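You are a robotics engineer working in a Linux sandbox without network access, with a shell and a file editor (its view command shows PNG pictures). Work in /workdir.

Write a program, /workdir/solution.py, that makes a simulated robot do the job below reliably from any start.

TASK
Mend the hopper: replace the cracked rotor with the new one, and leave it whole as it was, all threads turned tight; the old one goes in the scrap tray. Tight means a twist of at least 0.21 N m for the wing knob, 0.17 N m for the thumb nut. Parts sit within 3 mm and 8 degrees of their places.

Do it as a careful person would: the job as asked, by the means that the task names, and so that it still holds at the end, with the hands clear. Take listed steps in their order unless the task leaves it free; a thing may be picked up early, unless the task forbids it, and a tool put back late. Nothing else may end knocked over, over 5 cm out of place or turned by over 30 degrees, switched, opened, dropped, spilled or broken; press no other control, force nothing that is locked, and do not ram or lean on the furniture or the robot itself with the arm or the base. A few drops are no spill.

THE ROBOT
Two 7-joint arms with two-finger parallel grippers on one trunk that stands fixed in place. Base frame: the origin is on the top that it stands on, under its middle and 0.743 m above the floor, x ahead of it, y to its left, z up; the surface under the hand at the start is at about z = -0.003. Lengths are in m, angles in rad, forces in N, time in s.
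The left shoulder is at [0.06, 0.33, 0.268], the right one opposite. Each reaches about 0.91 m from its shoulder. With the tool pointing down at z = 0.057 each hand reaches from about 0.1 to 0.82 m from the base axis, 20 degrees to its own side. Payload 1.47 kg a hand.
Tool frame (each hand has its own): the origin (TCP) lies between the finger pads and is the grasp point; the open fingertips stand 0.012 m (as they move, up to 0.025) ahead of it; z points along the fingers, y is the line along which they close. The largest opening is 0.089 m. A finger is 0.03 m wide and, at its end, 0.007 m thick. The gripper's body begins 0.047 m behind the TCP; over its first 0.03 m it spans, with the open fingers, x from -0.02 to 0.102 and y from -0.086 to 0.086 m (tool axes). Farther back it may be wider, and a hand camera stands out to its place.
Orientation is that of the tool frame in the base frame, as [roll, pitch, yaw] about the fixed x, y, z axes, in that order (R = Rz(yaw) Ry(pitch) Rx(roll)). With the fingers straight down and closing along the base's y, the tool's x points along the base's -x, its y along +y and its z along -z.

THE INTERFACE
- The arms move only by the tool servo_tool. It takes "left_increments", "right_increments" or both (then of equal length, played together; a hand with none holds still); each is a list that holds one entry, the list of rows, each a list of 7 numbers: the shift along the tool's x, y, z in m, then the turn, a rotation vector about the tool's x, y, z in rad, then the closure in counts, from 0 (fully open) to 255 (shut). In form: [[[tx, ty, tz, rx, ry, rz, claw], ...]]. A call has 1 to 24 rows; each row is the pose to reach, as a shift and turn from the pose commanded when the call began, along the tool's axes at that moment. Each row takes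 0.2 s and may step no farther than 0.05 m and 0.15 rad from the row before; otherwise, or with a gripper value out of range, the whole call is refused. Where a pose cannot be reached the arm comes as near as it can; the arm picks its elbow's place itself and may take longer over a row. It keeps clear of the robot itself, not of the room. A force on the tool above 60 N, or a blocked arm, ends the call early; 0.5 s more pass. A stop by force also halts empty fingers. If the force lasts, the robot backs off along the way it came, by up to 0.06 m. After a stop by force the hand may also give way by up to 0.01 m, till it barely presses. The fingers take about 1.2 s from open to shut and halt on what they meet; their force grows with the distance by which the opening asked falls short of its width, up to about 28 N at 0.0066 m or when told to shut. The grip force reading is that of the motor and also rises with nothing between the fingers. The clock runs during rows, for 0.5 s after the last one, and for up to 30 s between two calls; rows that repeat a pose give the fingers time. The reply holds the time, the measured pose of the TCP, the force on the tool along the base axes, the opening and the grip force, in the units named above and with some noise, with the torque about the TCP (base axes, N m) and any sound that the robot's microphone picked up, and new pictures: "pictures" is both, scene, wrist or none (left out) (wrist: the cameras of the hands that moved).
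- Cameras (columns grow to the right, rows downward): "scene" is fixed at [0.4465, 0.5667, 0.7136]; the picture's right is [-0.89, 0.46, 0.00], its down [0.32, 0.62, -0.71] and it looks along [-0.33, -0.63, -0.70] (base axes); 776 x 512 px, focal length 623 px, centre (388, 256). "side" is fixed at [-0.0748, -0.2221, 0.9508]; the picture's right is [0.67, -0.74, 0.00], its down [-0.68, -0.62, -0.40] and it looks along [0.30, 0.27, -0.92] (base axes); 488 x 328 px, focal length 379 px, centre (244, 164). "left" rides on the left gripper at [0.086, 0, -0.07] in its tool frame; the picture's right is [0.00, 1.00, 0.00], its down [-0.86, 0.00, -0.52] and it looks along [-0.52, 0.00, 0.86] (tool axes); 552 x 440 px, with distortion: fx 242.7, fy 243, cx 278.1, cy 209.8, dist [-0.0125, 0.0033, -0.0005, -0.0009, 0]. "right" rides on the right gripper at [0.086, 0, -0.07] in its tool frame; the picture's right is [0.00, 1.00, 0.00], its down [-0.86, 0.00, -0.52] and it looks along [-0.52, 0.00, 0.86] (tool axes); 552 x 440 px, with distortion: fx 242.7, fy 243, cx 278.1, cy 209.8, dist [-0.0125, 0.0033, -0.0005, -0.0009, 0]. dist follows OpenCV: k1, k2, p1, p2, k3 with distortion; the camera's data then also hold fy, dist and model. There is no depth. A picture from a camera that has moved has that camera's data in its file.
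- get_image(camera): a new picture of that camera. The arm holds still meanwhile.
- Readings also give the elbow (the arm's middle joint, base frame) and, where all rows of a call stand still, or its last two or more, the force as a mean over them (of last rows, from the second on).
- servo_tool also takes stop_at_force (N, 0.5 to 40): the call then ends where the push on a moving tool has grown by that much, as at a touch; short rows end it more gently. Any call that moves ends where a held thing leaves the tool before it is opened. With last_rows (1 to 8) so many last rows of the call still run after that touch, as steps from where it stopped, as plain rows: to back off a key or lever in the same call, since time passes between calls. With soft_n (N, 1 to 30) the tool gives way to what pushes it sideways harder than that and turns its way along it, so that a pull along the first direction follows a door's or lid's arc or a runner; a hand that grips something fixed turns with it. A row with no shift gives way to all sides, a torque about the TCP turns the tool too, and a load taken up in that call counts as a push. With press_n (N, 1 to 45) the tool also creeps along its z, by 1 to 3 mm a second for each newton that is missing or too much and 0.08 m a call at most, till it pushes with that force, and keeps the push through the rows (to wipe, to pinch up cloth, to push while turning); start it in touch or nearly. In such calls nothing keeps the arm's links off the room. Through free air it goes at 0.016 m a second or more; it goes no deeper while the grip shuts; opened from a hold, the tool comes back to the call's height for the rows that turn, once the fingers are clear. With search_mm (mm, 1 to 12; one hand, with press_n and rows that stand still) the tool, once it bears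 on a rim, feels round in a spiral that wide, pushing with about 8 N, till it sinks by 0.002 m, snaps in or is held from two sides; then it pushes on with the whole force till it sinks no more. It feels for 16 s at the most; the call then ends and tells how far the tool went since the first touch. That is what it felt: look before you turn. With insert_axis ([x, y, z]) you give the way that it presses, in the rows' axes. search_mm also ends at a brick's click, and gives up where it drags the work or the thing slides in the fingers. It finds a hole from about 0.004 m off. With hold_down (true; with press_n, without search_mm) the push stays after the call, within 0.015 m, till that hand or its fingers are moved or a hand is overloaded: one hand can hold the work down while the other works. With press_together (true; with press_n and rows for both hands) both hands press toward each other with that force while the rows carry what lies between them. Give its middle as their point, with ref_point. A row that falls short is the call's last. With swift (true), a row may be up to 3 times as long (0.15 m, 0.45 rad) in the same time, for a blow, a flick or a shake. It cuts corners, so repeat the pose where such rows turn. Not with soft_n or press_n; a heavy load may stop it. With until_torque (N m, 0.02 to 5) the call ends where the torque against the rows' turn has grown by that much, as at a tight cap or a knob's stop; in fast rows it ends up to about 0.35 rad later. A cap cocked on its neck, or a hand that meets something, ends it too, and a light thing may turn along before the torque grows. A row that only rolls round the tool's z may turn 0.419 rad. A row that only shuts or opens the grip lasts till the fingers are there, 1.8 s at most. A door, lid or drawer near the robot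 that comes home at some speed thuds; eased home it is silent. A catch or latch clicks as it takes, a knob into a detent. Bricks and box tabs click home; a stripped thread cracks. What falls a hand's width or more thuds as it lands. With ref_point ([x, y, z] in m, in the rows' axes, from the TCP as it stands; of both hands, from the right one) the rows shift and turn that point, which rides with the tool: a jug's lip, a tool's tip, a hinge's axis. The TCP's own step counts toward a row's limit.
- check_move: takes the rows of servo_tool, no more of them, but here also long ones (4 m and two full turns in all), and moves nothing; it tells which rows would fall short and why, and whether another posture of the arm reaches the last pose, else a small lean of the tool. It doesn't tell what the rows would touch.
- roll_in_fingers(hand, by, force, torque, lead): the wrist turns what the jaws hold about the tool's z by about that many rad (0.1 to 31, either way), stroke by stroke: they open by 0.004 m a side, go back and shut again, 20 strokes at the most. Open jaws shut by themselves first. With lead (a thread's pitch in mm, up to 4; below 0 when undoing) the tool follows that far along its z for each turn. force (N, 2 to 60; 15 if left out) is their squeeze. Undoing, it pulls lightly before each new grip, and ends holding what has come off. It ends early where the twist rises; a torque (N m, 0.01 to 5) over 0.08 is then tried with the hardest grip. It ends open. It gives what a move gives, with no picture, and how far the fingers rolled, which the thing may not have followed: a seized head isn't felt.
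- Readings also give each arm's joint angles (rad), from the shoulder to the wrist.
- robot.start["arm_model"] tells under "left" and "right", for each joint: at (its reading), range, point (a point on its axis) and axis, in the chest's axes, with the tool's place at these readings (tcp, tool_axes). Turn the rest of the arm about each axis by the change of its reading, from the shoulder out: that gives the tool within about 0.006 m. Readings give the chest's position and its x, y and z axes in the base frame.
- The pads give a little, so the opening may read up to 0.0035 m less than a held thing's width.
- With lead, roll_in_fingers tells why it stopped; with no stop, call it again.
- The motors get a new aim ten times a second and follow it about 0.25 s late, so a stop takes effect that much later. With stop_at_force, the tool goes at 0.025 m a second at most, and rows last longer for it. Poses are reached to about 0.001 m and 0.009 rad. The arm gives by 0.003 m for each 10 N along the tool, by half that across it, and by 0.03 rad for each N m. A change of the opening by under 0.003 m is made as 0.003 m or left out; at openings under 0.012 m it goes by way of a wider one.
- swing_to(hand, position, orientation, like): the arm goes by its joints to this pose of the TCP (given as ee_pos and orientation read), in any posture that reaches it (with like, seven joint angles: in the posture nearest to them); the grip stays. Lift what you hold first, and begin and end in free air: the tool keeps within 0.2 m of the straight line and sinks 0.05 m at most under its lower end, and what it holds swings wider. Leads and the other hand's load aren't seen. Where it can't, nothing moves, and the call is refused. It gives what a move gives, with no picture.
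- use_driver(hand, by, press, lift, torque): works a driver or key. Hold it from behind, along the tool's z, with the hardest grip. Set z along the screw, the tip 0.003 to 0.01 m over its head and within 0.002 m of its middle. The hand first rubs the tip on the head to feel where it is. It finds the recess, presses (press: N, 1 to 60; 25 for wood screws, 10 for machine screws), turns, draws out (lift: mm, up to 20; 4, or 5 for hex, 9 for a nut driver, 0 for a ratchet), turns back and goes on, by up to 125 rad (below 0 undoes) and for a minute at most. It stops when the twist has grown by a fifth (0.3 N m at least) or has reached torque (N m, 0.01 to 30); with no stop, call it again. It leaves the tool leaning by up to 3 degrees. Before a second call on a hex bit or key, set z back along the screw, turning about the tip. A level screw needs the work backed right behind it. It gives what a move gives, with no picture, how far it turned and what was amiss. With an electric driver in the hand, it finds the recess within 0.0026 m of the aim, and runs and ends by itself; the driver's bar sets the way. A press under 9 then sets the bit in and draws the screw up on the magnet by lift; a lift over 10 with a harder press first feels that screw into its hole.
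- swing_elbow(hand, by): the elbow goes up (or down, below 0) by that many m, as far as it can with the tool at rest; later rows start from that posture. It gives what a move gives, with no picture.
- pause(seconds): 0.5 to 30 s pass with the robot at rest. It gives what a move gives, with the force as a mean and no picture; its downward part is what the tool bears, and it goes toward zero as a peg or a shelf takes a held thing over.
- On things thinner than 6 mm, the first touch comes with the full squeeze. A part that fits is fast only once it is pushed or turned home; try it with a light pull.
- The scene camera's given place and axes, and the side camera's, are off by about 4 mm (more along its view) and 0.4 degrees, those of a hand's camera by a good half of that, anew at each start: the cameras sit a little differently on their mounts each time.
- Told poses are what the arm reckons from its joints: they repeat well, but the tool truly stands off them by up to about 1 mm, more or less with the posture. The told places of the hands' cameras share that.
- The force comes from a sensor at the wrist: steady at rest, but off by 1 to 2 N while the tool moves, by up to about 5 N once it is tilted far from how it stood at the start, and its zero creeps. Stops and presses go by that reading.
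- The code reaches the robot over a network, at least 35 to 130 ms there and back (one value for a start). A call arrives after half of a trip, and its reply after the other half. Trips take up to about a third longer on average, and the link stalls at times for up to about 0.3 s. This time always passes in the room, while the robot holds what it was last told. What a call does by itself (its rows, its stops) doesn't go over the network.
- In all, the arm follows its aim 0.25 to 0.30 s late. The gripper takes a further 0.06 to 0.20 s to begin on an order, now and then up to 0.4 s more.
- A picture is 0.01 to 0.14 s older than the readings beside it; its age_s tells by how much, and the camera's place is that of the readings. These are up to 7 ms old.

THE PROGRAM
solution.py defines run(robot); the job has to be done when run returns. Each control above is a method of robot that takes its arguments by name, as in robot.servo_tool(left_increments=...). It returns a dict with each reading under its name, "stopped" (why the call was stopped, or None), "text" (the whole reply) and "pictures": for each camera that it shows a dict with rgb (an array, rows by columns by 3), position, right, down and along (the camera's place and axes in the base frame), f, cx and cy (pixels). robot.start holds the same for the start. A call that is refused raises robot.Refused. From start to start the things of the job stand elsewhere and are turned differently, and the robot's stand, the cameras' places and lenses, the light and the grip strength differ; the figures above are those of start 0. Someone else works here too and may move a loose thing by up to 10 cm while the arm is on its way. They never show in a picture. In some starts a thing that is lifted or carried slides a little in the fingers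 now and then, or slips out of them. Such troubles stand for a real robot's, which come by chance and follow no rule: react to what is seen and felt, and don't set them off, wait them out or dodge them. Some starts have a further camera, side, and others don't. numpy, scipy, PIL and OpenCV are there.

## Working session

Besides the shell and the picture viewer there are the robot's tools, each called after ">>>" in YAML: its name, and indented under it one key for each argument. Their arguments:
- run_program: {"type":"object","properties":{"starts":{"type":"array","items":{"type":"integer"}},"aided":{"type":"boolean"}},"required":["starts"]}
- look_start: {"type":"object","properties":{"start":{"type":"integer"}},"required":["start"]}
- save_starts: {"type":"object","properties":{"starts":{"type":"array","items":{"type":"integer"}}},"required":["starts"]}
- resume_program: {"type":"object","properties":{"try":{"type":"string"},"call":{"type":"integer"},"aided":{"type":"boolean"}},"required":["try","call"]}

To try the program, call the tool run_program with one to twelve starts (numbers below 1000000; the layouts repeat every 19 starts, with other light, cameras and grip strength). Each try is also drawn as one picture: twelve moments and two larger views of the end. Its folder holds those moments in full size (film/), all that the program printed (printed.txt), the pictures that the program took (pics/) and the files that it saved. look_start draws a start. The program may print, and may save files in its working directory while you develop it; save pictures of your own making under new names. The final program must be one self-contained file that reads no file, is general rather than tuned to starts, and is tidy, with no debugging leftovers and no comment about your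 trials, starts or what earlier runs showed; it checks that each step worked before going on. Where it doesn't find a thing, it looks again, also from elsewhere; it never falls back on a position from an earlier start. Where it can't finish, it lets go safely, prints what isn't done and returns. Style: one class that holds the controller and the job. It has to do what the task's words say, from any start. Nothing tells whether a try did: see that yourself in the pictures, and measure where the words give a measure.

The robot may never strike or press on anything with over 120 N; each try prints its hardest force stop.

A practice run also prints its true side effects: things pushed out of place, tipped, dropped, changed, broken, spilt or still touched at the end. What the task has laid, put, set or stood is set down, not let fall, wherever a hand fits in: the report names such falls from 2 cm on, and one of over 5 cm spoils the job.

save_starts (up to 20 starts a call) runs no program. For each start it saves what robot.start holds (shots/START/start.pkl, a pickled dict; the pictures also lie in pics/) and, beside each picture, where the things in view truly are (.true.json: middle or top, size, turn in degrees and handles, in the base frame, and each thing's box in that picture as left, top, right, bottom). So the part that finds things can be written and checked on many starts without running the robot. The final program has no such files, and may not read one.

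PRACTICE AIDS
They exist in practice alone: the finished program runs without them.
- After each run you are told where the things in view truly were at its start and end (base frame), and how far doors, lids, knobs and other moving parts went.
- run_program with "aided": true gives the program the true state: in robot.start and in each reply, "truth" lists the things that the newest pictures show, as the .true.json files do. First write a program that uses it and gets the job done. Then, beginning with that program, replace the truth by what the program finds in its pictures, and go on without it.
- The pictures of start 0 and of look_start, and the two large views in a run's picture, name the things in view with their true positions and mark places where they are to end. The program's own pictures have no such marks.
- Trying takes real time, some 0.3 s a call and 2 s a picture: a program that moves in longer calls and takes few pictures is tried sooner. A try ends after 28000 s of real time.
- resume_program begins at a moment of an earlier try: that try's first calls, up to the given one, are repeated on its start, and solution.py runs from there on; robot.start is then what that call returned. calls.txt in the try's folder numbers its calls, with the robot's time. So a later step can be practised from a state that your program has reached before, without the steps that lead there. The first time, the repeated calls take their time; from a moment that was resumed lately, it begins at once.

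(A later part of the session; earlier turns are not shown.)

```bash
cd /workdir/runs && c() { cut -c1-${1:-150} | sed 's/the //g; s/^ *//'; }; sed -n '/#229 /,/#232 /p;/#252 /,/#266 /p' 028_start26/log.txt | c 110; grep -m2 -A1 examine 028_start26/log.txt | c 100; grep plan 028_start26/log.txt | head -4; echo; grep -E "cal |locate|held|TROUBLE" 028_start31/log.txt | sed 's/tilt.*moved/m/; s/tilt.*slid/s/; s/locate //; s/thumb //; s/wing //' | c 80 | awk 'NR<4 || NR%3==0 || /TROUBLE|cal/' | head -40
```

```text
#229 572s is_fast l [317.6,25.5,89.0] y107 F[0.0,0.0,-0.5] Tz0.0 g25.5/17.9  
#230 573s is_fast l [317.6,25.5,90.0] y107 F[0.0,-0.1,-0.5] Tz-0.01 g25.5/18.2  
#231 574s set_gap l [317.6,25.5,89.9] y107 F[0.1,-0.1,-0.5] Tz-0.01 g25.5/27.7  
#232 576s take l [317.1,25.2,120.9] y107 F[-0.5,0.1,-0.1] Tz0.0 g1.2/1.9 SR 1: held thing left tool 
#252 597s glide l [304.4,3.9,135.3] y-120 F[0.0,-0.4,0.2] Tz-0.01 g88.5/0.0  
v19 locate hopper err [-0.8,-0.1,-0.7] -0.3d tilt 0/0 moved 0.3 q[0.67, 0.67, 0.2, 0.1, 0.1, 0.07, 0.72, 0.66
v19-21 examine [317.  25.  57.] thumb nut err [-0.4,-0.6,-0.4] -0.3d tilt 0/0 q0.74 seated 1 astray 0 5s
plan thumb nut left score 28 head 84 lean 0
#255 604s set_gap l [304.6,4.0,135.1] y-120 F[0.0,-0.3,0.1] Tz-0.01 g43.5/0.1  
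#257 605s glide l [304.4,4.5,170.9] y-120 F[0.0,-0.4,0.1] Tz0.01 g43.5/0.0  
#258 610s glide l [317.9,24.6,171.1] y84 F[-0.2,-0.1,0.4] Tz-0.01 g43.5/0.1  
#259 611s glide l [317.6,26.1,156.3] y84 F[-0.2,0.0,0.3] Tz0.0 g43.5/0.0  
v22 locate thumb nut err [-0.2,-0.2,-0.4] -0.5d tilt 0/0 moved 0.5 q[0.74, 0.88, 0.73]
#263 614s reach_for l [317.9,26.2,120.7] y84 F[0.0,-0.3,0.3] Tz0.0 g43.5/0.1  
#264 616s reach_for l [317.1,25.0,85.9] y83 F[0.2,-0.1,0.2] Tz0.01 g43.5/0.1  
v23 locate !! FAILED thumb nut err [-0.2,-0.2,-0.4] -0.5d tilt 0/0 moved 0.0 q[0.48, 0.03, 0.48, 0.02, 0.22, 
#267 619s settle l [319.0,25.9,85.9] y83 F[0.0,-0.4,0.3] Tz0.0 g43.5/0.1  
#268 620s settle l [317.4,25.5,85.9] y84 F[0.1,-0.1,0.4] Tz0.01 g43.5/0.1  
#269 620s settle l [317.4,25.4,86.0] y84 F[0.1,-0.2,0.5] Tz0.01 g43.5/0.1  
#270 621s settle l [318.7,25.6,87.0] y83 F[-0.2,-0.1,0.2] Tz0.0 g43.5/0.2  
#271 622s set_gap l [317.9,25.8,86.9] y83 F[-2.3,0.1,0.5] Tz0.0 g26.1/27.9  
#272 623s wrench l [317.8,25.9,86.9] y89 F[-0.4,0.4,0.3] Tz-0.26 g26.1/27.8  
#273 624s wrench l [317.8,25.7,86.9] y95 F[-0.2,0.0,0.2] Tz-0.14 g25.5/27.6  
#274 625s wrench l [317.8,25.7,86.9] y100 F[-0.2,0.0,0.0] Tz-0.11 g25.2/27.9  
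#275 626s wrench l [317.9,25.5,86.9] y106 F[0.3,0.0,0.2] Tz-0.36 g25.2/27.6  
#276 628s regrip l [317.9,25.7,85.5] y60 F[-1.4,-0.4,0.3] Tz0.0 g26.1/27.3  
#277 629s wrench l [318.0,25.8,85.5] y66 F[-0.2,0.2,0.4] Tz-0.17 g25.5/27.8  
#278 630s wrench l [317.9,25.7,85.5] y71 F[-0.2,-0.2,0.5] Tz-0.21 g25.2/27.6  
#279 631s wrench l [317.8,25.2,85.5] y77 F[-0.2,-1.0,0.2] Tz-0.4 g25.2/27.6  
#280 632s wrench l [318.0,26.2,85.4] y83 F[0.0,0.9,1.1] Tz-0.31 g26.1/27.9  
#281 632s wrench l [318.0,25.9,85.4] y88 F[0.1,0.0,0.4] Tz-0.25 g26.1/28.1  
#282 633s wrench l [318.0,25.9,85.4] y94 F[0.0,0.2,0.5] Tz-0.16 g25.5/27.6  
#283 634s wrench l [318.0,25.9,85.4] y100 F[-0.7,-0.1,0.2] Tz-0.08 g25.2/28.1  
#284 635s wrench l [318.0,25.6,85.4] y105 F[0.1,-0.1,0.4] Tz-0.38 g25.2/27.6  
#285 638s regrip l [318.1,26.0,86.2] y61 F[0.2,-0.2,0.3] Tz0.01 g26.1/28.4  
#286 638s wrench l [318.0,25.8,86.1] y66 F[0.0,-0.4,0.6] Tz-0.14 g25.5/28.1  
#287 639s wrench l [318.0,25.8,86.1] y72 F[0.1,0.1,0.0] Tz-0.22 g25.2/27.7  
#288 640s wrench l [317.8,25.5,86.2] y77 F[0.0,-0.8,0.3] Tz-0.41 g25.5/28.0  
#289 641s wrench l [317.8,26.6,86.2] y83 F[-0.2,1.4,1.0] Tz-0.3 g26.1/27.6  
#290 642s wrench l [317.7,26.3,86.2] y89 F[0.1,-0.4,0.3] Tz-0.24 g26.1/27.7  
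#291 642s wrench l [317.7,26.4,86.2] y95 F[-0.1,0.0,0.3] Tz-0.18 g25.5/27.8  
#292 643s wrench l [317.7,26.3,86.1] y101 F[-0.2,-0.2,0.4] Tz-0.16 g25.2/28.2  
#293 644s wrench l [317.7,26.2,86.1] y106 F[0.3,0.0,0.3] Tz-0.37 g25.2/27.6  
#294 647s regrip l [317.9,26.2,87.2] y60 F[0.5,-0.3,0.4] Tz-0.02 g26.1/28.0  
#295 647s wrench l [317.8,26.0,87.2] y66 F[0.1,-0.2,0.5] Tz-0.16 g25.5/28.6  
#296 648s wrench l [317.8,26.0,87.2] y71 F[0.1,-0.2,0.4] Tz-0.18 g25.2/28.0  
#297 649s wrench l [317.8,25.5,87.0] y77 F[-0.1,-0.7,0.2] Tz-0.42 g25.5/27.1  
#298 650s wrench l [318.1,26.2,86.9] y83 F[-0.2,0.6,0.8] Tz-0.28 g26.1/27.7  
#299 650s wrench l [318.0,26.1,86.9] y89 F[-0.2,0.2,0.4] Tz-0.23 g26.1/27.5  
#300 651s wrench l [318.0,26.1,86.9] y95 F[0.0,0.0,0.1] Tz-0.15 g25.5/27.8  
#301 652s wrench l [318.0,26.0,86.9] y100 F[0.1,0.1,0.7] Tz-0.14 g25.2/27.9  
#302 653s wrench l [318.1,25.9,86.9] y106 F[0.3,-0.2,0.4] Tz-0.35 g25.2/27.8  
#303 656s regrip l [317.9,26.2,85.5] y60 F[-0.4,0.1,0.6] Tz-0.02 g26.1/28.0  
#304 656s wrench l [317.8,26.1,85.4] y66 F[-0.1,0.0,0.4] Tz-0.15 g25.5/28.5  
#305 657s wrench l [317.8,26.0,85.4] y71 F[-0.1,0.4,0.5] Tz-0.21 g25.2/28.0  
#306 658s wrench l [317.9,25.4,85.5] y77 F[-0.2,-0.5,0.4] Tz-0.4 g25.2/27.5  
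#307 659s wrench l [318.0,26.4,85.6] y82 F[0.2,-0.4,0.3] Tz-0.29 g25.5/27.7  
#308 660s wrench l [318.0,26.4,85.6] y88 F[-0.3,0.3,0.5] Tz-0.25 g26.1/27.7  
#309 660s wrench l [317.9,26.4,85.6] y94 F[-0.3,-0.2,0.3] Tz-0.17 g25.5/28.4  
#310 661s wrench l [317.9,26.4,85.5] y100 F[-0.5,0.0,0.2] Tz-0.08 g25.2/27.8  
#311 662s wrench l [317.9,26.2,85.5] y105 F[0.3,-0.1,0.3] Tz-0.38 g25.2/27.5  
#312 665s regrip l [318.1,26.5,86.7] y60 F[-1.8,0.6,0.3] Tz-0.01 g26.1/28.3  
#313 665s wrench l [318.0,26.5,86.7] y66 F[-0.6,0.6,0.2] Tz-0.15 g25.5/28.2  
#314 666s wrench l [317.9,26.5,86.7] y71 F[-0.8,0.1,0.5] Tz-0.16 g25.2/27.4  
#315 667s wrench l [317.8,26.0,86.7] y77 F[-0.1,-0.2,0.3] Tz-0.42 g25.5/27.7  
#316 668s wrench l [317.8,26.0,86.6] y83 F[0.1,0.3,0.4] Tz-0.33 g26.1/27.6  
#317 668s wrench l [318.0,25.5,86.4] y89 F[0.1,0.0,0.2] Tz-0.26 g26.1/27.7  
#318 669s wrench l [318.0,25.5,86.4] y95 F[-0.1,-0.3,0.2] Tz-0.14 g25.5/28.3  
#319 670s wrench l [318.0,25.5,86.4] y100 F[-0.1,0.1,0.3] Tz-0.12 g25.2/27.6  
#320 671s wrench l [318.1,25.2,86.4] y106 F[0.1,-0.2,0.3] Tz-0.36 g25.2/27.8  
#321 674s regrip l [318.1,26.0,86.0] y60 F[-0.8,0.4,0.4] Tz0.01 g26.1/27.8  
#322 675s wrench l [318.0,25.8,85.9] y66 F[-0.5,0.1,0.2] Tz-0.17 g25.5/27.8  
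#323 676s wrench l [318.0,25.8,85.9] y71 F[-0.1,0.1,0.6] Tz-0.2 g25.2/27.9  
#324 676s wrench l [317.9,25.3,85.9] y77 F[0.0,-0.2,0.0] Tz-0.42 g25.2/27.5  
#325 677s wrench l [318.1,26.4,86.1] y83 F[-0.4,1.6,1.2] Tz-0.27 g26.1/27.3  
#326 678s wrench l [318.0,26.1,86.1] y89 F[-0.1,-0.3,0.2] Tz-0.25 g26.1/27.5  
#327 679s wrench l [318.0,26.1,86.1] y95 F[-0.2,-0.2,0.4] Tz-0.16 g25.5/27.8  
#328 679s wrench l [317.9,26.1,86.1] y100 F[-0.2,0.4,0.2] Tz-0.1 g25.2/27.7  
#329 680s wrench l [318.0,25.9,86.1] y106 F[0.0,0.0,0.4] Tz-0.37 g25.2/27.5  
#330 683s regrip l [318.1,25.9,85.8] y60 F[0.3,-0.4,0.2] Tz-0.02 g26.1/28.4  
#331 684s wrench l [318.0,25.7,85.8] y66 F[-0.1,-0.3,0.5] Tz-0.16 g25.5/28.3  
#332 684s wrench l [318.0,25.7,85.8] y71 F[-0.3,0.0,0.1] Tz-0.16 g25.2/28.7  
#333 685s wrench l [317.8,25.2,85.7] y77 F[0.2,-2.4,0.4] Tz-0.41 g25.5/28.3  
#334 686s wrench l [318.1,26.5,85.8] y83 F[-0.3,-0.2,0.9] Tz-0.33 g26.1/28.3  
#335 687s wrench l [318.1,26.6,85.7] y89 F[-0.2,-0.2,0.4] Tz-0.25 g26.1/27.6  
#336 688s wrench l [318.0,26.6,85.7] y95 F[-0.4,0.1,0.4] Tz-0.18 g25.5/28.1  
#337 688s wrench l [318.0,26.6,85.7] y101 F[-0.2,0.3,0.1] Tz-0.13 g25.2/27.9  
#338 689s wrench l [318.0,26.4,85.7] y106 F[-0.2,-0.3,0.3] Tz-0.34 g25.2/27.7  
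twists 26 14 11 36 17 21 40 31 25 16 8 38 14 22 41 30 24 18 16 37 16 18 42 28 23 15 14 35 15 21 40 29 25 17 8
!! TROUBLE thumb nut does not come loose
PRINT Trying to take off thumb nut: thumb nut does not come loose
#339 690s set_gap l [318.0,26.4,85.6] y106 F[-0.3,-0.2,0.1] Tz0.0 g43.5/0.0  
#340 692s withdraw l [318.3,25.5,182.3] y106 F[-0.1,-0.2,0.5] Tz0.02 g43.5/0.1  
#341 693s set_gap l [318.2,25.7,181.7] y106 F[0.0,-0.3,0.3] Tz0.01 g43.5/0.0  
#342 693s withdraw l [318.2,25.7,181.7] y106 F[0.0,-0.1,0.4] Tz0.01 g43.5/0.1  
plan thumb nut left score 30 head 84 lean 0
#343 694s set_gap l [318.2,25.7,181.7] y106 F[0.0,-0.2,0.4] Tz0.01 g43.5/0.0  
#345 696s glide l [318.2,25.9,181.7] y83 F[-0.4,-0.1,0.4] Tz0.01 g43.5/0.1  
#346 697s glide l [317.9,26.0,155.9] y84 F[-0.4,0.1,0.4] Tz0.0 g43.5/0.1  
v24 locate thumb nut err [-0.1,-0.2,-0.4] -0.3d tilt 0/0 moved 0.1 q[0.79, 0.88, 0.77]
#350 700s reach_for l [317.5,25.9,121.2] y84 F[-0.1,0.1,0.4] Tz0.01 g43.5/0.0  
#351 702s reach_for l [317.4,26.2,86.3] y84 F[-0.3,-0.3,0.4] Tz0.0 g43.5/0.1  
v25 locate !! FAILED thumb nut err [-0.1,-0.2,-0.4] -0.3d tilt 0/0 moved 0.0 q[0.5, 0.02, 0.05, 0.49, 0.02, 0
#354 705s settle l [318.3,26.4,86.2] y84 F[-0.6,0.1,0.2] Tz0.01 g43.5/0.2  
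#355 706s settle l [318.1,25.2,86.4] y84 F[-0.5,0.2,0.3] Tz0.01 g43.5/0.0  
#356 706s settle l [318.4,26.3,86.0] y83 F[-0.3,0.1,0.2] Tz0.0 g43.5/0.2  
#357 707s settle l [316.9,25.3,86.2] y84 F[-0.5,0.0,0.5] Tz0.01 g43.5/0.1  
#358 709s set_gap l [317.9,25.3,86.3] y84 F[2.2,-0.2,0.3] Tz0.0 g26.1/27.8  
#359 709s wrench l [317.9,25.0,86.3] y89 F[0.4,-2.0,0.2] Tz-0.23 g26.1/27.5  
#360 710s wrench l [317.9,25.5,86.3] y95 F[2.4,-0.1,0.0] Tz-0.17 g25.5/27.8  
#361 711s wrench l [317.9,25.7,86.3] y101 F[2.7,-0.7,0.4] Tz-0.16 g25.2/27.4  
#362 712s wrench l [317.9,25.8,86.3] y106 F[3.1,-0.1,0.2] Tz-0.38 g25.2/27.7  
#363 714s regrip l [317.6,25.7,85.8] y61 F[0.1,0.1,0.3] Tz-0.02 g26.1/27.9  
#364 715s wrench l [317.6,25.5,85.8] y66 F[0.2,-0.1,0.5] Tz-0.14 g25.5/27.9  
#365 716s wrench l [317.7,25.4,85.8] y72 F[0.0,0.2,0.6] Tz-0.23 g25.2/27.7  
#366 717s wrench l [317.6,24.8,85.8] y77 F[-0.1,-0.7,0.3] Tz-0.43 g25.5/28.1  
#367 718s wrench l [317.8,25.8,85.7] y84 F[-0.2,0.9,1.2] Tz-0.29 g26.1/28.1  
#368 718s wrench l [317.8,25.5,85.6] y89 F[0.0,0.0,0.3] Tz-0.24 g26.1/28.2  
#369 719s wrench l [317.9,25.4,85.6] y95 F[0.0,-0.2,0.6] Tz-0.17 g25.5/27.7  
#370 720s wrench l [317.9,25.3,85.6] y101 F[3.1,-0.4,0.4] Tz-0.19 g25.2/28.2  
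#371 721s wrench l [318.2,24.7,85.7] y106 F[3.3,-0.6,0.3] Tz-0.4 g25.2/28.1  
#372 723s regrip l [317.8,25.8,86.5] y61 F[-1.0,0.3,0.7] Tz-0.02 g26.1/27.4  
#373 724s wrench l [317.8,25.7,86.5] y67 F[-0.4,0.3,0.5] Tz-0.14 g25.5/27.7  
#374 725s wrench l [317.8,25.6,86.5] y72 F[0.0,0.1,0.0] Tz-0.23 g25.2/27.8  
#375 726s wrench l [317.9,25.3,86.4] y77 F[-0.2,-0.5,0.3] Tz-0.42 g25.5/28.0  
#376 726s wrench l [318.0,25.2,86.4] y83 F[0.0,-0.1,0.5] Tz-0.3 g26.1/27.8  
#377 727s wrench l [318.0,25.1,86.3] y89 F[0.2,-0.2,0.3] Tz-0.24 g26.1/27.8  
#378 728s wrench l [318.1,25.0,86.4] y95 F[1.9,-1.9,0.5] Tz-0.14 g25.5/27.3  
#379 729s wrench l [318.2,24.9,86.4] y101 F[2.7,-2.8,0.3] Tz-0.14 g25.2/27.5  
#380 730s wrench l [318.1,25.5,86.4] y106 F[2.6,0.8,-0.2] Tz-0.38 g25.2/27.8  
#381 732s regrip l [317.8,25.6,86.2] y61 F[2.0,-1.3,0.3] Tz0.0 g26.1/27.9  
#382 733s wrench l [317.7,25.3,86.2] y66 F[0.8,-1.0,0.5] Tz-0.16 g25.5/27.6  
#383 734s wrench l [317.7,25.1,86.2] y72 F[0.4,0.0,0.5] Tz-0.22 g25.2/27.5  
#384 735s wrench l [317.7,24.8,86.2] y77 F[0.1,-2.2,0.2] Tz-0.4 g25.5/28.1  
#385 736s wrench l [318.0,25.8,86.1] y84 F[0.0,0.9,1.2] Tz-0.28 g26.1/28.0  
#386 736s wrench l [318.0,25.5,86.1] y89 F[0.2,-0.4,0.6] Tz-0.22 g26.1/27.6  
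#387 737s wrench l [318.0,25.5,86.1] y95 F[-0.3,0.0,0.5] Tz-0.17 g25.5/27.9  
#388 738s wrench l [318.1,25.6,86.1] y101 F[2.4,-0.3,0.3] Tz-0.12 g25.2/28.0  
#389 739s wrench l [318.2,25.1,86.1] y106 F[2.9,-0.6,0.1] Tz-0.4 g25.2/28.1  
#390 741s regrip l [317.7,25.5,85.9] y61 F[-0.4,0.0,0.4] Tz-0.01 g26.1/27.9  
#391 742s wrench l [317.7,25.4,85.9] y66 F[-0.5,0.2,0.6] Tz-0.14 g25.5/28.2  
#392 743s wrench l [317.8,25.4,85.9] y72 F[0.0,0.0,0.5] Tz-0.22 g25.2/27.8  
#393 744s wrench l [317.7,24.8,85.9] y77 F[-0.1,-0.9,0.2] Tz-0.43 g25.5/27.6  
#394 744s wrench l [317.9,25.9,85.8] y83 F[0.0,1.3,1.2] Tz-0.29 g26.1/28.3  
#395 745s wrench l [317.9,25.5,85.8] y89 F[-0.2,-0.2,0.6] Tz-0.23 g26.1/27.6  
#396 746s wrench l [318.0,25.5,85.8] y95 F[1.2,-0.5,0.3] Tz-0.18 g25.5/28.5  
#397 747s wrench l [318.0,25.4,85.8] y101 F[2.6,-0.1,0.2] Tz-0.18 g25.2/28.1  
#398 748s wrench l [318.1,24.8,85.9] y106 F[3.1,-1.0,0.2] Tz-0.39 g25.2/27.8  
#399 750s regrip l [317.7,25.4,85.5] y61 F[-1.1,0.6,0.4] Tz0.0 g26.1/28.1  
#400 751s wrench l [317.7,25.3,85.5] y66 F[-0.4,0.0,0.2] Tz-0.16 g25.5/27.5  
#401 752s wrench l [317.7,25.2,85.5] y72 F[-0.3,-0.1,0.2] Tz-0.23 g25.2/28.4  
#402 753s wrench l [317.6,24.4,85.6] y77 F[-0.1,-1.1,0.1] Tz-0.41 g25.5/27.7  
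#403 754s wrench l [317.7,25.9,85.6] y83 F[-0.1,-0.3,0.3] Tz-0.3 g26.1/27.9  
#404 754s wrench l [317.7,25.9,85.6] y89 F[-0.1,0.0,0.6] Tz-0.23 g26.1/28.4  
#405 755s wrench l [317.8,25.9,85.6] y95 F[0.1,-0.1,0.5] Tz-0.15 g25.5/27.7  
#406 756s wrench l [317.8,25.8,85.5] y101 F[-0.2,0.0,0.6] Tz-0.12 g25.2/27.4  
#407 757s wrench l [318.0,25.1,85.5] y106 F[2.8,-0.7,0.3] Tz-0.39 g25.2/28.3  
#408 759s regrip l [317.5,25.2,86.9] y61 F[-0.1,0.2,0.6] Tz-0.01 g26.1/28.2  
#409 760s wrench l [317.5,25.0,86.9] y66 F[0.4,-0.1,0.3] Tz-0.15 g25.5/28.1  
#410 761s wrench l [317.6,25.0,86.9] y72 F[0.0,-2.3,0.5] Tz-0.2 g25.2/27.2  
#411 762s wrench l [317.7,25.1,86.9] y78 F[-0.1,-0.1,0.7] Tz-0.4 g25.5/27.9  
#412 762s wrench l [317.8,25.0,86.8] y83 F[0.4,0.0,0.3] Tz-0.3 g26.1/27.6  
#413 763s wrench l [317.9,24.9,86.8] y89 F[0.1,-0.1,0.7] Tz-0.25 g26.1/27.6  
#414 764s wrench l [317.9,25.1,86.8] y95 F[2.2,-2.3,0.3] Tz-0.16 g25.5/28.1  
#415 765s wrench l [318.0,25.0,86.9] y101 F[2.7,-0.4,0.5] Tz-0.15 g25.2/28.1  
#416 766s wrench l [318.2,24.8,86.7] y106 F[2.9,-0.8,0.6] Tz-0.39 g25.2/27.5  
#417 768s regrip l [317.7,25.5,86.5] y61 F[-0.5,-0.6,0.2] Tz-0.01 g26.1/27.8  
#418 769s wrench l [317.8,25.5,86.5] y66 F[-0.4,0.1,0.4] Tz-0.18 g25.5/28.2  
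#419 770s wrench l [317.8,25.5,86.5] y72 F[-0.1,0.1,0.6] Tz-0.24 g25.2/28.5  
#420 771s wrench l [317.7,25.1,86.5] y77 F[0.1,-0.5,0.1] Tz-0.44 g25.5/28.1  
#421 771s wrench l [317.7,25.0,86.4] y83 F[-0.1,-0.1,0.6] Tz-0.31 g26.1/27.9  
#422 772s wrench l [317.8,24.9,86.4] y89 F[0.3,-0.2,0.5] Tz-0.24 g26.1/27.8  
#423 773s wrench l [317.9,25.2,86.3] y95 F[0.0,-2.4,0.2] Tz-0.13 g25.5/28.5  
#424 774s wrench l [317.9,25.6,86.2] y100 F[2.3,-1.0,0.1] Tz-0.12 g25.2/27.8  
#425 774s wrench l [317.9,25.7,86.2] y106 F[0.5,0.0,0.7] Tz-0.36 g25.2/27.3  
twists 24 18 17 39 15 24 44 30 25 18 20 41 15 24 43 31 25 15 15 39 17 23 41 29 23 18 13 41 15 23 44 30 24 19 
!! TROUBLE thumb nut does not come loose
PRINT Trying to take off thumb nut: thumb nut does not come loose
#426 776s set_gap l [317.9,25.7,86.2] y107 F[-0.2,-0.2,0.4] Tz0.01 g43.5/0.0  
#427 777s withdraw l [317.4,25.9,180.8] y107 F[-0.3,0.4,0.1] Tz0.01 g43.5/0.0  
#428 778s set_gap l [317.3,25.4,180.6] y107 F[-0.1,0.1,0.0] Tz0.0 g43.5/0.0  
#429 779s withdraw l [317.2,25.1,181.8] y107 F[0.0,0.3,0.1] Tz0.0 g43.5/0.1  
plan thumb nut left score 30 head 84 lean 0
#430 780s set_gap l [317.2,25.1,181.7] y107 F[-0.1,0.3,0.2] Tz0.0 g43.5/0.1  
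#432 781s glide l [318.9,26.2,181.5] y83 F[-0.5,-0.2,0.4] Tz-0.01 g43.5/0.1  
#433 782s glide l [317.8,25.9,156.3] y84 F[0.1,0.1,0.4] Tz0.01 g43.5/0.0  
v26 locate thumb nut err [-0.1,0.0,-0.4] -0.3d tilt 0/0 moved 0.2 q[0.75, 0.81, 0.79]
#437 785s reach_for l [317.3,25.6,120.7] y84 F[-0.2,0.2,0.3] Tz0.02 g43.5/0.0  
#438 787s reach_for l [317.9,26.3,86.5] y84 F[-0.5,0.0,0.3] Tz0.0 g43.5/0.1  
v27 locate !! FAILED thumb nut err [-0.1,0.0,-0.4] -0.3d tilt 0/0 moved 0.0 q[0.51, 0.03, 0.5, 0.04, 0.09, 0.
#441 791s set_gap l [318.1,26.3,86.8] y84 F[0.4,0.0,0.3] Tz0.01 g26.1/27.4  
#442 792s wrench l [318.1,26.0,86.7] y89 F[0.6,-0.6,0.6] Tz-0.22 g26.1/28.1  
< truncated lines 193-447 >
... 
#698 1048s wrench l [318.0,25.7,86.0] y77 F[-3.2,-0.1,1.3] Tz-0.4 g25.5/27.2  
#699 1049s wrench l [318.0,25.8,86.0] y83 F[-1.2,0.2,0.5] Tz-0.31 g26.1/27.8  
#700 1050s wrench l [318.0,25.7,86.0] y89 F[-0.8,-0.1,0.3] Tz-0.24 g26.1/27.9  
#701 1051s wrench l [318.0,25.7,86.0] y95 F[-0.6,0.1,0.5] Tz-0.15 g25.5/27.7  
#702 1052s wrench l [318.3,25.7,86.0] y101 F[-0.4,0.0,0.4] Tz-0.13 g25.2/28.1  
#703 1052s wrench l [318.3,25.5,86.0] y106 F[0.0,0.2,0.5] Tz-0.38 g25.2/27.8  
#704 1055s regrip l [318.2,25.9,85.7] y61 F[-1.1,0.3,0.9] Tz0.0 g26.1/27.7  
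#705 1056s wrench l [318.4,26.1,85.6] y66 F[-0.7,0.9,0.5] Tz-0.13 g25.5/27.4  
#706 1057s wrench l [318.2,25.9,85.6] y72 F[-0.8,-0.3,0.5] Tz-0.18 g25.2/28.2  
#707 1058s wrench l [318.2,25.4,85.6] y77 F[-3.1,0.1,0.9] Tz-0.41 g25.5/28.0  
#708 1058s wrench l [318.1,26.4,85.5] y84 F[-1.2,1.8,0.8] Tz-0.29 g26.1/27.6  
#709 1059s wrench l [318.1,26.2,85.5] y89 F[-3.2,1.3,1.2] Tz-0.24 g26.1/28.2  
#710 1060s wrench l [318.1,26.1,85.4] y95 F[-3.8,0.7,1.5] Tz-0.18 g25.5/27.9  
#711 1061s wrench l [318.2,25.7,85.6] y101 F[-3.2,-0.1,1.2] Tz-0.15 g25.2/28.0  
#712 1062s wrench l [318.2,25.5,85.6] y106 F[-0.5,0.2,0.3] Tz-0.39 g25.2/28.1  
#713 1064s regrip l [318.2,25.8,86.8] y61 F[-1.7,0.4,0.8] Tz0.0 g26.1/28.3  
#714 1065s wrench l [318.4,26.1,86.7] y66 F[-0.6,1.0,0.3] Tz-0.14 g25.5/27.6  
#715 1066s wrench l [318.2,25.8,86.7] y72 F[-0.8,0.0,0.5] Tz-0.19 g25.2/27.6  
#716 1066s wrench l [318.1,25.4,86.7] y77 F[-1.1,-0.5,0.3] Tz-0.36 g25.5/27.9  
#717 1067s wrench l [318.3,26.3,86.7] y83 F[-1.3,1.0,1.0] Tz-0.29 g26.1/27.8  
#718 1068s wrench l [318.2,26.1,86.6] y89 F[-3.0,0.6,1.8] Tz-0.24 g26.1/27.6  
#719 1069s wrench l [318.3,26.2,86.6] y95 F[-3.4,1.0,1.5] Tz-0.18 g25.5/27.9  
#720 1070s wrench l [318.3,26.2,86.5] y101 F[-3.7,0.5,1.2] Tz-0.14 g25.2/28.2  
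#721 1070s wrench l [318.3,25.8,86.5] y106 F[-3.2,0.1,1.0] Tz-0.36 g25.2/28.0  
#722 1073s regrip l [318.3,26.5,86.0] y61 F[-2.3,1.4,0.8] Tz-0.01 g26.1/28.6  
#723 1074s wrench l [318.3,26.4,86.0] y66 F[-1.1,0.7,0.3] Tz-0.14 g25.5/27.4  
#724 1075s wrench l [318.2,26.5,86.0] y72 F[-0.9,0.5,0.7] Tz-0.2 g25.2/27.4  
#725 1075s wrench l [318.1,26.0,86.0] y77 F[-0.9,-0.4,0.7] Tz-0.41 g25.5/27.3  
#726 1076s wrench l [318.2,26.2,86.0] y83 F[-1.2,0.2,0.5] Tz-0.31 g26.1/27.9  
#727 1077s wrench l [318.1,26.1,85.9] y89 F[-1.1,0.2,0.5] Tz-0.22 g26.1/27.7  
#728 1078s wrench l [318.1,26.1,85.9] y95 F[-0.8,0.2,0.6] Tz-0.15 g25.5/27.7  
#729 1078s wrench l [318.1,26.0,85.9] y101 F[-0.7,-0.2,0.9] Tz-0.17 g25.2/27.8  
#730 1079s wrench l [318.2,25.8,85.9] y106 F[-0.2,-0.2,0.5] Tz-0.39 g25.2/28.1  
#731 1082s regrip l [318.3,26.2,86.4] y61 F[-1.7,0.4,0.7] Tz0.0 g26.1/27.9  
#732 1083s wrench l [318.2,26.2,86.4] y66 F[-1.2,0.2,0.5] Tz-0.14 g25.5/28.4  
#733 1084s wrench l [318.2,26.1,86.4] y72 F[-0.9,-0.1,0.3] Tz-0.2 g25.2/28.3  
#734 1085s wrench l [318.0,25.6,86.4] y77 F[-0.8,-0.9,0.3] Tz-0.42 g25.5/28.2  
#735 1086s wrench l [318.2,25.9,86.3] y83 F[-1.0,0.1,0.3] Tz-0.31 g26.1/27.5  
#736 1086s wrench l [318.2,25.9,86.3] y89 F[-0.6,0.0,0.1] Tz-0.24 g26.1/28.1  
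#737 1087s wrench l [318.2,25.8,86.3] y95 F[-0.6,-0.1,0.6] Tz-0.15 g25.5/27.8  
#738 1088s wrench l [318.2,25.8,86.3] y101 F[-0.5,-0.2,0.4] Tz-0.12 g25.2/28.1  
#739 1089s wrench l [318.3,25.6,86.3] y106 F[-0.2,-0.1,0.6] Tz-0.37 g25.2/27.4  
#740 1091s regrip l [318.5,26.3,86.1] y60 F[-0.9,0.7,0.2] Tz0.0 g26.1/27.3  
#741 1092s wrench l [318.4,26.1,86.1] y66 F[-0.7,0.1,0.5] Tz-0.16 g25.5/27.9  
#742 1093s wrench l [318.3,26.0,86.1] y72 F[-0.8,-0.1,0.3] Tz-0.21 g25.2/27.7  
#743 1094s wrench l [318.0,25.5,86.1] y77 F[-0.4,-0.4,0.1] Tz-0.42 g25.5/28.4  
#744 1095s wrench l [318.0,25.5,86.0] y83 F[-0.6,-0.2,0.4] Tz-0.28 g26.1/27.7  
#745 1095s wrench l [318.1,25.4,86.0] y89 F[-0.1,0.0,0.4] Tz-0.19 g26.1/27.7  
#746 1096s wrench l [318.1,25.8,86.0] y95 F[-0.5,-2.0,0.2] Tz-0.15 g25.5/28.1  
#747 1097s wrench l [318.0,26.2,86.0] y101 F[-1.0,0.0,0.8] Tz-0.08 g25.2/27.8  
#748 1098s wrench l [318.1,26.0,86.0] y106 F[-3.2,0.4,1.4] Tz-0.37 g25.2/27.8  
#749 1100s regrip l [318.3,26.1,85.9] y61 F[-2.2,1.3,0.3] Tz-0.02 g26.1/27.8  
#750 1101s wrench l [318.2,26.1,85.9] y66 F[-1.3,0.5,0.1] Tz-0.14 g25.5/27.9  
#751 1102s wrench l [318.1,25.9,85.9] y72 F[-0.7,-0.2,0.2] Tz-0.22 g25.2/27.5  
#752 1103s wrench l [318.5,25.5,86.0] y77 F[-1.2,-0.6,0.4] Tz-0.42 g25.5/27.7  
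#753 1104s wrench l [318.6,25.6,85.9] y83 F[-0.7,-0.1,0.5] Tz-0.31 g26.1/28.1  
#754 1104s wrench l [318.6,25.5,85.9] y89 F[-0.5,-0.2,0.5] Tz-0.23 g26.1/27.8  
#755 1105s wrench l [318.6,25.5,85.9] y95 F[-0.6,-0.2,0.6] Tz-0.14 g25.5/27.8  
#756 1106s wrench l [318.7,25.4,85.9] y101 F[-0.3,0.1,0.4] Tz-0.18 g25.2/27.6  
#757 1107s wrench l [318.7,25.4,85.9] y106 F[-0.3,-2.2,0.2] Tz-0.35 g25.2/27.7  
twists 27 15 15 41 16 24 41 32 25 16 14 39 14 19 42 30 25 19 16 40 15 20 37 30 25 19 15 37 15 21 42 32 23 16 
!! TROUBLE thumb nut does not come loose
PRINT Trying to take off thumb nut: thumb nut does not come loose
#758 1108s set_gap l [318.6,25.8,86.4] y107 F[-0.3,0.1,0.2] Tz0.02 g43.5/0.1  
#759 1109s withdraw l [318.3,26.2,181.0] y107 F[-0.6,-0.2,0.3] Tz0.01 g43.5/0.0  
#760 1110s set_gap l [318.3,26.2,181.0] y107 F[-0.8,-0.2,0.2] Tz0.01 g43.5/0.0  
#761 1111s withdraw l [318.3,26.2,180.9] y107 F[-0.8,-0.2,0.1] Tz0.01 g43.5/0.1  
plan thumb nut left score 30 head 84 lean 0
#762 1112s set_gap l [318.3,26.2,180.9] y107 F[-0.8,-0.1,0.2] Tz0.01 g43.5/0.0  
#764 1113s glide l [318.5,25.3,180.9] y84 F[-1.0,0.0,0.6] Tz0.0 g43.5/0.1  
#765 1114s glide l [317.3,26.9,156.3] y84 F[-0.4,-0.2,0.3] Tz0.01 g43.5/0.0  
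v34 locate thumb nut err [-0.0,0.1,-0.4] -0.3d tilt 0/0 moved 0.2 q[0.69, 0.7, 0.07, 0.06, 0.09, 0.14, 0.85, 
#769 1118s reach_for l [318.4,25.6,121.0] y84 F[-0.6,-0.1,0.6] Tz0.02 g43.5/0.0  
#770 1120s reach_for l [317.9,25.8,86.0] y84 F[-0.4,-0.3,0.2] Tz0.01 g43.5/0.0  
v35 locate !! FAILED thumb nut err [-0.0,0.1,-0.4] -0.3d tilt 0/0 moved 0.0 q[0.5, 0.04, 0.5, 0.03, 0.08, 0.0
#773 1124s set_gap l [318.2,26.1,85.8] y84 F[1.8,-0.3,0.4] Tz0.02 g26.1/27.6  
#774 1125s wrench l [318.1,25.7,85.8] y89 F[0.5,-0.7,0.6] Tz-0.22 g26.1/27.7  
#775 1126s wrench l [318.1,25.7,85.8] y95 F[-0.2,-0.1,0.6] Tz-0.14 g25.5/27.8  
#776 1127s wrench l [318.2,25.8,85.8] y101 F[-0.5,0.2,0.7] Tz-0.14 g25.2/27.7  
#777 1127s wrench l [318.2,25.6,85.7] y106 F[0.1,-0.2,0.6] Tz-0.37 g25.2/27.9  
#778 1130s regrip l [318.0,25.7,86.4] y61 F[0.1,-0.4,0.3] Tz-0.02 g26.1/28.2  
#779 1131s wrench l [318.0,25.7,86.4] y66 F[-0.2,-2.5,0.2] Tz-0.13 g25.5/27.6  
#780 1132s wrench l [318.1,25.9,86.4] y72 F[-0.2,-0.1,0.4] Tz-0.21 g25.2/27.9  
#781 1132s wrench l [318.0,25.5,86.4] y77 F[0.0,-0.8,0.5] Tz-0.43 g25.5/27.7  
#782 1133s wrench l [318.1,26.4,86.4] y83 F[-0.4,-0.4,0.5] Tz-0.29 g26.1/28.1  
#783 1134s wrench l [318.1,26.5,86.4] y89 F[-0.3,0.0,0.6] Tz-0.24 g26.1/27.9  
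#784 1135s wrench l [318.0,26.4,86.3] y95 F[-0.7,-0.5,0.5] Tz-0.16 g25.5/28.3  
#785 1136s wrench l [318.0,26.5,86.3] y101 F[-0.5,-0.1,0.6] Tz-0.12 g25.2/27.8  
#786 1136s wrench l [317.9,26.2,86.3] y106 F[-0.1,-0.2,0.4] Tz-0.38 g25.2/27.6  
#787 1139s regrip l [318.3,26.3,86.2] y61 F[0.4,-0.5,0.3] Tz-0.01 g26.1/27.4  
#788 1140s wrench l [318.1,26.0,86.2] y66 F[-0.1,-0.3,0.8] Tz-0.16 g25.5/27.7  
#789 1141s wrench l [318.1,25.9,86.2] y72 F[-0.1,-0.4,0.7] Tz-0.22 g25.2/27.7  
#790 1142s wrench l [318.1,25.5,86.3] y78 F[-0.3,-0.8,0.3] Tz-0.4 g25.5/27.7  
#791 1142s wrench l [318.1,25.6,86.2] y84 F[-0.4,-0.1,0.8] Tz-0.33 g26.1/27.5  
#792 1143s wrench l [318.1,25.5,86.2] y89 F[-0.5,-0.1,0.5] Tz-0.25 g26.1/27.3  
#793 1144s wrench l [318.2,25.9,86.2] y95 F[-0.8,-1.1,0.5] Tz-0.15 g25.5/28.5  
#794 1145s wrench l [318.1,26.3,86.4] y101 F[-0.6,0.0,0.8] Tz-0.15 g25.2/27.7  
#795 1146s wrench l [318.1,26.1,86.4] y106 F[-0.2,-0.2,0.5] Tz-0.4 g25.2/27.8  
#796 1148s regrip l [318.2,26.0,86.3] y61 F[-0.4,-0.3,0.4] Tz-0.02 g26.1/28.3  
#797 1149s wrench l [318.1,25.9,86.2] y67 F[-0.7,0.0,0.4] Tz-0.15 g25.5/27.7  
#798 1150s wrench l [318.1,25.8,86.2] y72 F[-0.4,0.1,0.6] Tz-0.21 g25.2/27.8  
#799 1151s wrench l [317.9,25.2,86.0] y77 F[-0.5,-2.7,0.6] Tz-0.39 g25.5/28.1  
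#800 1152s wrench l [318.0,26.4,86.0] y83 F[-0.2,-0.9,0.5] Tz-0.29 g26.1/28.1  
#801 1152s wrench l [318.0,26.4,86.0] y89 F[-0.7,0.0,0.4] Tz-0.25 g26.1/27.6  
#802 1153s wrench l [317.9,26.4,85.9] y95 F[-0.8,-0.1,0.2] Tz-0.15 g25.5/27.5  
#803 1154s wrench l [317.9,26.4,85.9] y101 F[-0.6,0.1,0.6] Tz-0.16 g25.2/27.8  
#804 1155s wrench l [317.9,26.2,85.9] y106 F[-0.4,-0.2,0.3] Tz-0.39 g25.2/27.8  
#805 1158s regrip l [318.2,26.2,85.9] y61 F[0.6,-0.7,0.2] Tz-0.01 g26.1/27.7  
#806 1159s wrench l [318.0,26.0,85.8] y66 F[0.1,-0.7,0.4] Tz-0.13 g25.5/27.9  
#807 1160s wrench l [318.0,26.0,85.8] y72 F[-0.5,-0.2,0.5] Tz-0.23 g25.2/27.3  
#808 1160s wrench l [318.1,25.7,85.6] y77 F[-0.6,-1.0,0.6] Tz-0.42 g25.5/27.7  
#809 1161s wrench l [318.1,25.9,85.6] y84 F[-0.2,-0.2,0.8] Tz-0.33 g26.1/27.7  
#810 1162s wrench l [318.2,25.8,85.5] y89 F[-0.3,-0.3,0.5] Tz-0.23 g26.1/28.1  
#811 1163s wrench l [318.2,25.8,85.5] y95 F[-0.4,-0.2,0.4] Tz-0.17 g25.5/28.1  
#812 1164s wrench l [318.2,25.7,85.5] y101 F[-0.2,-0.3,0.4] Tz-0.16 g25.2/27.5  
#813 1164s wrench l [318.2,25.8,85.5] y106 F[-0.4,-2.3,0.1] Tz-0.38 g25.2/27.5  
#814 1167s regrip l [318.2,25.7,86.5] y61 F[1.2,-1.2,0.2] Tz-0.02 g26.1/27.4  
#815 1168s wrench l [318.1,25.6,86.5] y66 F[-0.1,-2.2,0.1] Tz-0.14 g25.5/27.9  
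#816 1168s wrench l [318.2,25.8,86.5] y72 F[0.0,-0.5,0.6] Tz-0.2 g25.2/27.9  
#817 1169s wrench l [318.1,25.4,86.5] y78 F[-0.1,-0.3,0.3] Tz-0.4 g25.5/28.0  
#818 1170s wrench l [318.3,26.0,86.5] y84 F[-0.3,1.3,1.0] Tz-0.3 g26.1/27.8  
#819 1171s wrench l [318.2,25.6,86.4] y89 F[-0.4,-0.4,0.1] Tz-0.24 g26.1/27.8  
#820 1172s wrench l [318.2,25.6,86.4] y95 F[-0.3,0.0,0.5] Tz-0.16 g25.5/27.4  
#821 1172s wrench l [318.3,25.6,86.4] y101 F[-0.4,0.2,0.6] Tz-0.15 g25.2/27.7  
#822 1173s wrench l [318.3,25.4,86.4] y106 F[0.0,-0.1,0.4] Tz-0.39 g25.2/28.0  
#823 1176s regrip l [318.2,25.8,86.4] y61 F[0.8,-1.1,0.4] Tz-0.01 g26.1/27.3  
#824 1177s wrench l [318.1,25.6,86.4] y66 F[0.3,-0.5,0.6] Tz-0.15 g25.5/28.0  
#825 1178s wrench l [318.1,25.5,86.4] y72 F[0.0,0.0,0.7] Tz-0.21 g25.2/27.7  
#826 1178s wrench l [318.1,25.2,86.4] y77 F[0.0,-2.1,0.4] Tz-0.42 g25.5/27.6  
#827 1179s wrench l [318.4,26.5,86.4] y84 F[-0.6,1.4,1.2] Tz-0.28 g26.1/27.6  
#828 1180s wrench l [318.3,26.3,86.4] y89 F[-0.6,-0.3,0.2] Tz-0.22 g26.1/27.6  
#829 1181s wrench l [318.3,26.3,86.4] y95 F[-0.5,-0.3,0.1] Tz-0.17 g25.5/28.3  
#830 1182s wrench l [318.3,26.3,86.4] y101 F[-0.4,0.2,0.4] Tz-0.12 g25.2/27.7  
#831 1182s wrench l [318.3,26.1,86.4] y106 F[-0.2,0.2,0.4] Tz-0.39 g25.2/27.9  
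#832 1185s regrip l [318.3,26.0,86.2] y61 F[0.1,-0.2,0.4] Tz-0.02 g26.1/27.6  
#833 1186s wrench l [318.1,26.0,86.2] y67 F[-0.1,-0.4,0.4] Tz-0.13 g25.5/27.7  
#834 1187s wrench l [318.0,25.9,86.2] y72 F[-0.4,-0.2,0.8] Tz-0.24 g25.2/28.0  
#835 1187s wrench l [318.0,25.3,86.3] y77 F[-0.2,-2.4,0.5] Tz-0.42 g25.5/28.1  
#836 1188s wrench l [318.2,26.4,86.2] y84 F[-0.6,0.6,1.1] Tz-0.29 g26.1/27.8  
#837 1189s wrench l [318.1,26.2,86.1] y89 F[-0.1,0.0,0.4] Tz-0.22 g26.1/28.1  
#838 1190s wrench l [318.1,26.2,86.1] y95 F[-0.4,-0.1,0.5] Tz-0.15 g25.5/28.1  
#839 1190s wrench l [318.1,26.2,86.1] y101 F[-0.2,0.0,0.6] Tz-0.14 g25.2/27.8  
#840 1191s wrench l [318.1,25.9,86.1] y106 F[0.0,-0.2,0.5] Tz-0.39 g25.2/28.1  
twists 23 15 15 38 14 22 44 30 25 17 13 39 17 23 41 34 26 16 16 41 16 22 40 30 26 16 17 40 14 24 43 34 24 18 
!! TROUBLE thumb nut does not come loose
PRINT Trying to take off thumb nut: thumb nut does not come loose
#841 1192s set_gap l [318.1,25.9,86.1] y107 F[-0.3,-0.2,0.4] Tz0.01 g43.5/0.0  
#842 1194s withdraw l [317.9,26.3,181.1] y107 F[-0.1,-0.2,0.5] Tz0.01 g43.5/0.2  
#843 1195s set_gap l [317.9,26.2,180.8] y107 F[-0.2,-0.2,0.3] Tz0.01 g43.5/0.0  
#844 1196s withdraw l [317.7,25.9,181.6] y107 F[-0.3,0.0,0.2] Tz0.0 g43.5/0.1  
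PRINT Not done: take off thumb nut; take off bowl; take off wing knob; put cracked rotor in th
== move hand clear (call 844)
#845 1198s swing l [279.5,330.3,549.7] y-180 F[-0.3,-0.5,0.3] Tz0.0 g43.5/0.0  
END []
v10-14 examine [332. 315.  57.] thumb nut err [-1.2,-0.8,0.0] -0.5d tilt 0/0 q0.8 seated 0 astray 1
pinch thumb nut right score -48 head -178 lean 67>67 tilt 0 w36
--
v15-16 examine [411. 340.   2.] thumb nut err [-1.1,-0.7,0.0] -0.2d tilt 0/0 q0.81 seated 0 astray 
pinch thumb nut right score -48 head -179 lean 67>67 tilt 0 w36
 plan thumb nut left score 30 head -96 lean 0
 plan thumb nut left score -11 head 17 lean 14
 plan thumb nut left score -1 head 1 lean 14
 plan thumb nut left score 28 head 83 lean 0

cal left hopper err [0.8,0.3,-0.7] -0.1d tilt 0/0 q[0.7] table -5.9 s 1.015 mou
v8 nut err [0.4,-0.2,-0.7] -0.3d m 1.1 q[0.59, 0.59, 0.06, 0.06, 0.12, 0.08, 0.
v9 !! FAILED nut err [0.4,-0.2,-0.7] -0.3d m 0.0 q[0.47, 0.0, 0.47, 0.06, 0.48,
v12 nut err [0.7,0.2,-0.7] -0.0d m 1.6 q[0.57, 0.56, 0.05, 0.07, 0.17, 0.08, 0.
v15 nut err [-0.3,-0.1,-0.7] 0.0d m 1.3 q[0.86]
!! TROUBLE bowl slipped out of fingers
v26 held bowl err [0.4,0.3,0.4] -0.3d s [0.7, -0.3, 1.2] q0.38/0.64/256
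v33 held knob err [-1.3,-2.8,-1.0] 0.5d s [-1.7, 0.4, -0.0] q0.31/0.69/5
v36 !! FAILED cracked rotor err [0.7,-0.3,-0.0] -0.4d m 0.0 q[0.52, 0.52, 0.16,
v38 cracked rotor err [-0.7,-1.0,-0.4] 0.3d m 0.9 q[0.94]
v41 new rotor err [0.7,-0.0,-0.4] -0.1d m 0.7 q[0.61, 0.61, 0.12, 0.13, 0.25, 0
!! TROUBLE new rotor slipped out of fingers
v49 new rotor err [0.8,0.0,-0.4] 0.3d m 0.8 q[0.63, 0.63, 0.14, 0.15, 0.18, 0.2
#437 904s slide_on l [310.7,117.9,92.0] y-100 F[0.2,0.0,0.8] Tz0.02 g27.2/28.3
#447 922s slide_on l [310.9,114.3,77.7] y-98 F[-0.3,0.4,1.3] Tz0.0 g26.8/28.0 
v54 knob err [-0.6,-1.6,0.1] -0.5d m 0.3 q[0.95]
v56 knob err [0.4,-0.1,-0.1] -0.4d m 0.8 q[0.79, 0.52, 0.46, 0.51, 0.44, 0.83, 
v59 held bowl err [0.5,-2.1,0.7] -0.8d s [0.7, -0.3, 2.4] q0.34/0.83/256
v61 nut err [0.5,0.7,-0.7] 0.2d m 4.4 q[0.86]
v63 hopper err [-0.4,-0.3,-0.7] -0.6d m 1.0 q[0.67, 0.67, 0.01, 0.21, 0.07, 0.0
v65 held nut err [-0.0,-2.0,-1.0] 0.2d s [-0.6, -0.1, -5.2] q0.31/1.0/52
!! TROUBLE nut has slid in fingers
v71 nut err [0.4,-0.7,-0.7] -0.0d m 0.4 q[0.93]
!! TROUBLE nut is not between fingers
v73 nut err [-0.2,-0.4,-0.7] 0.2d m 0.8 q[0.82]
v75 hopper err [0.1,-0.2,-0.7] -0.6d m 0.3 q[0.74, 0.8, 0.67]
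v78 nut err [-0.7,0.6,-0.7] -0.4d m 0.7 q[0.89]
!! TROUBLE nut slipped out of fingers
v86 nut err [-0.4,-2.3,0.8] 0.5d m 0.4 q[1.0]
v93 nut err [-0.6,-0.8,0.9] 0.4d m 0.7 q[0.8]
v100 nut err [-0.6,-0.3,-0.7] -0.4d m 0.6 q[0.91]
v102 hopper err [0.9,0.1,-0.7] -0.3d m 0.9 q[0.66, 0.66, 0.18, 0.15, 0.15, 0.15
v104 held nut err [-0.1,2.1,-1.3] -0.2d s [-0.6, 0.1, -0.0] q0.5/0.5/1
!! TROUBLE nut does not go on
v105 held nut err [2.0,3.5,-3.5] 0.2d s [-2.3, -0.4, -0.0] q0.68/0.68/1
v108 nut err [-0.1,0.7,-0.7] 0.4d m 0.9 q[0.86]
v110 nut err [0.3,-0.4,-0.7] -0.4d m 0.9 q[0.69, 0.69, 0.18, 0.25, 0.08, 0.11, 
```

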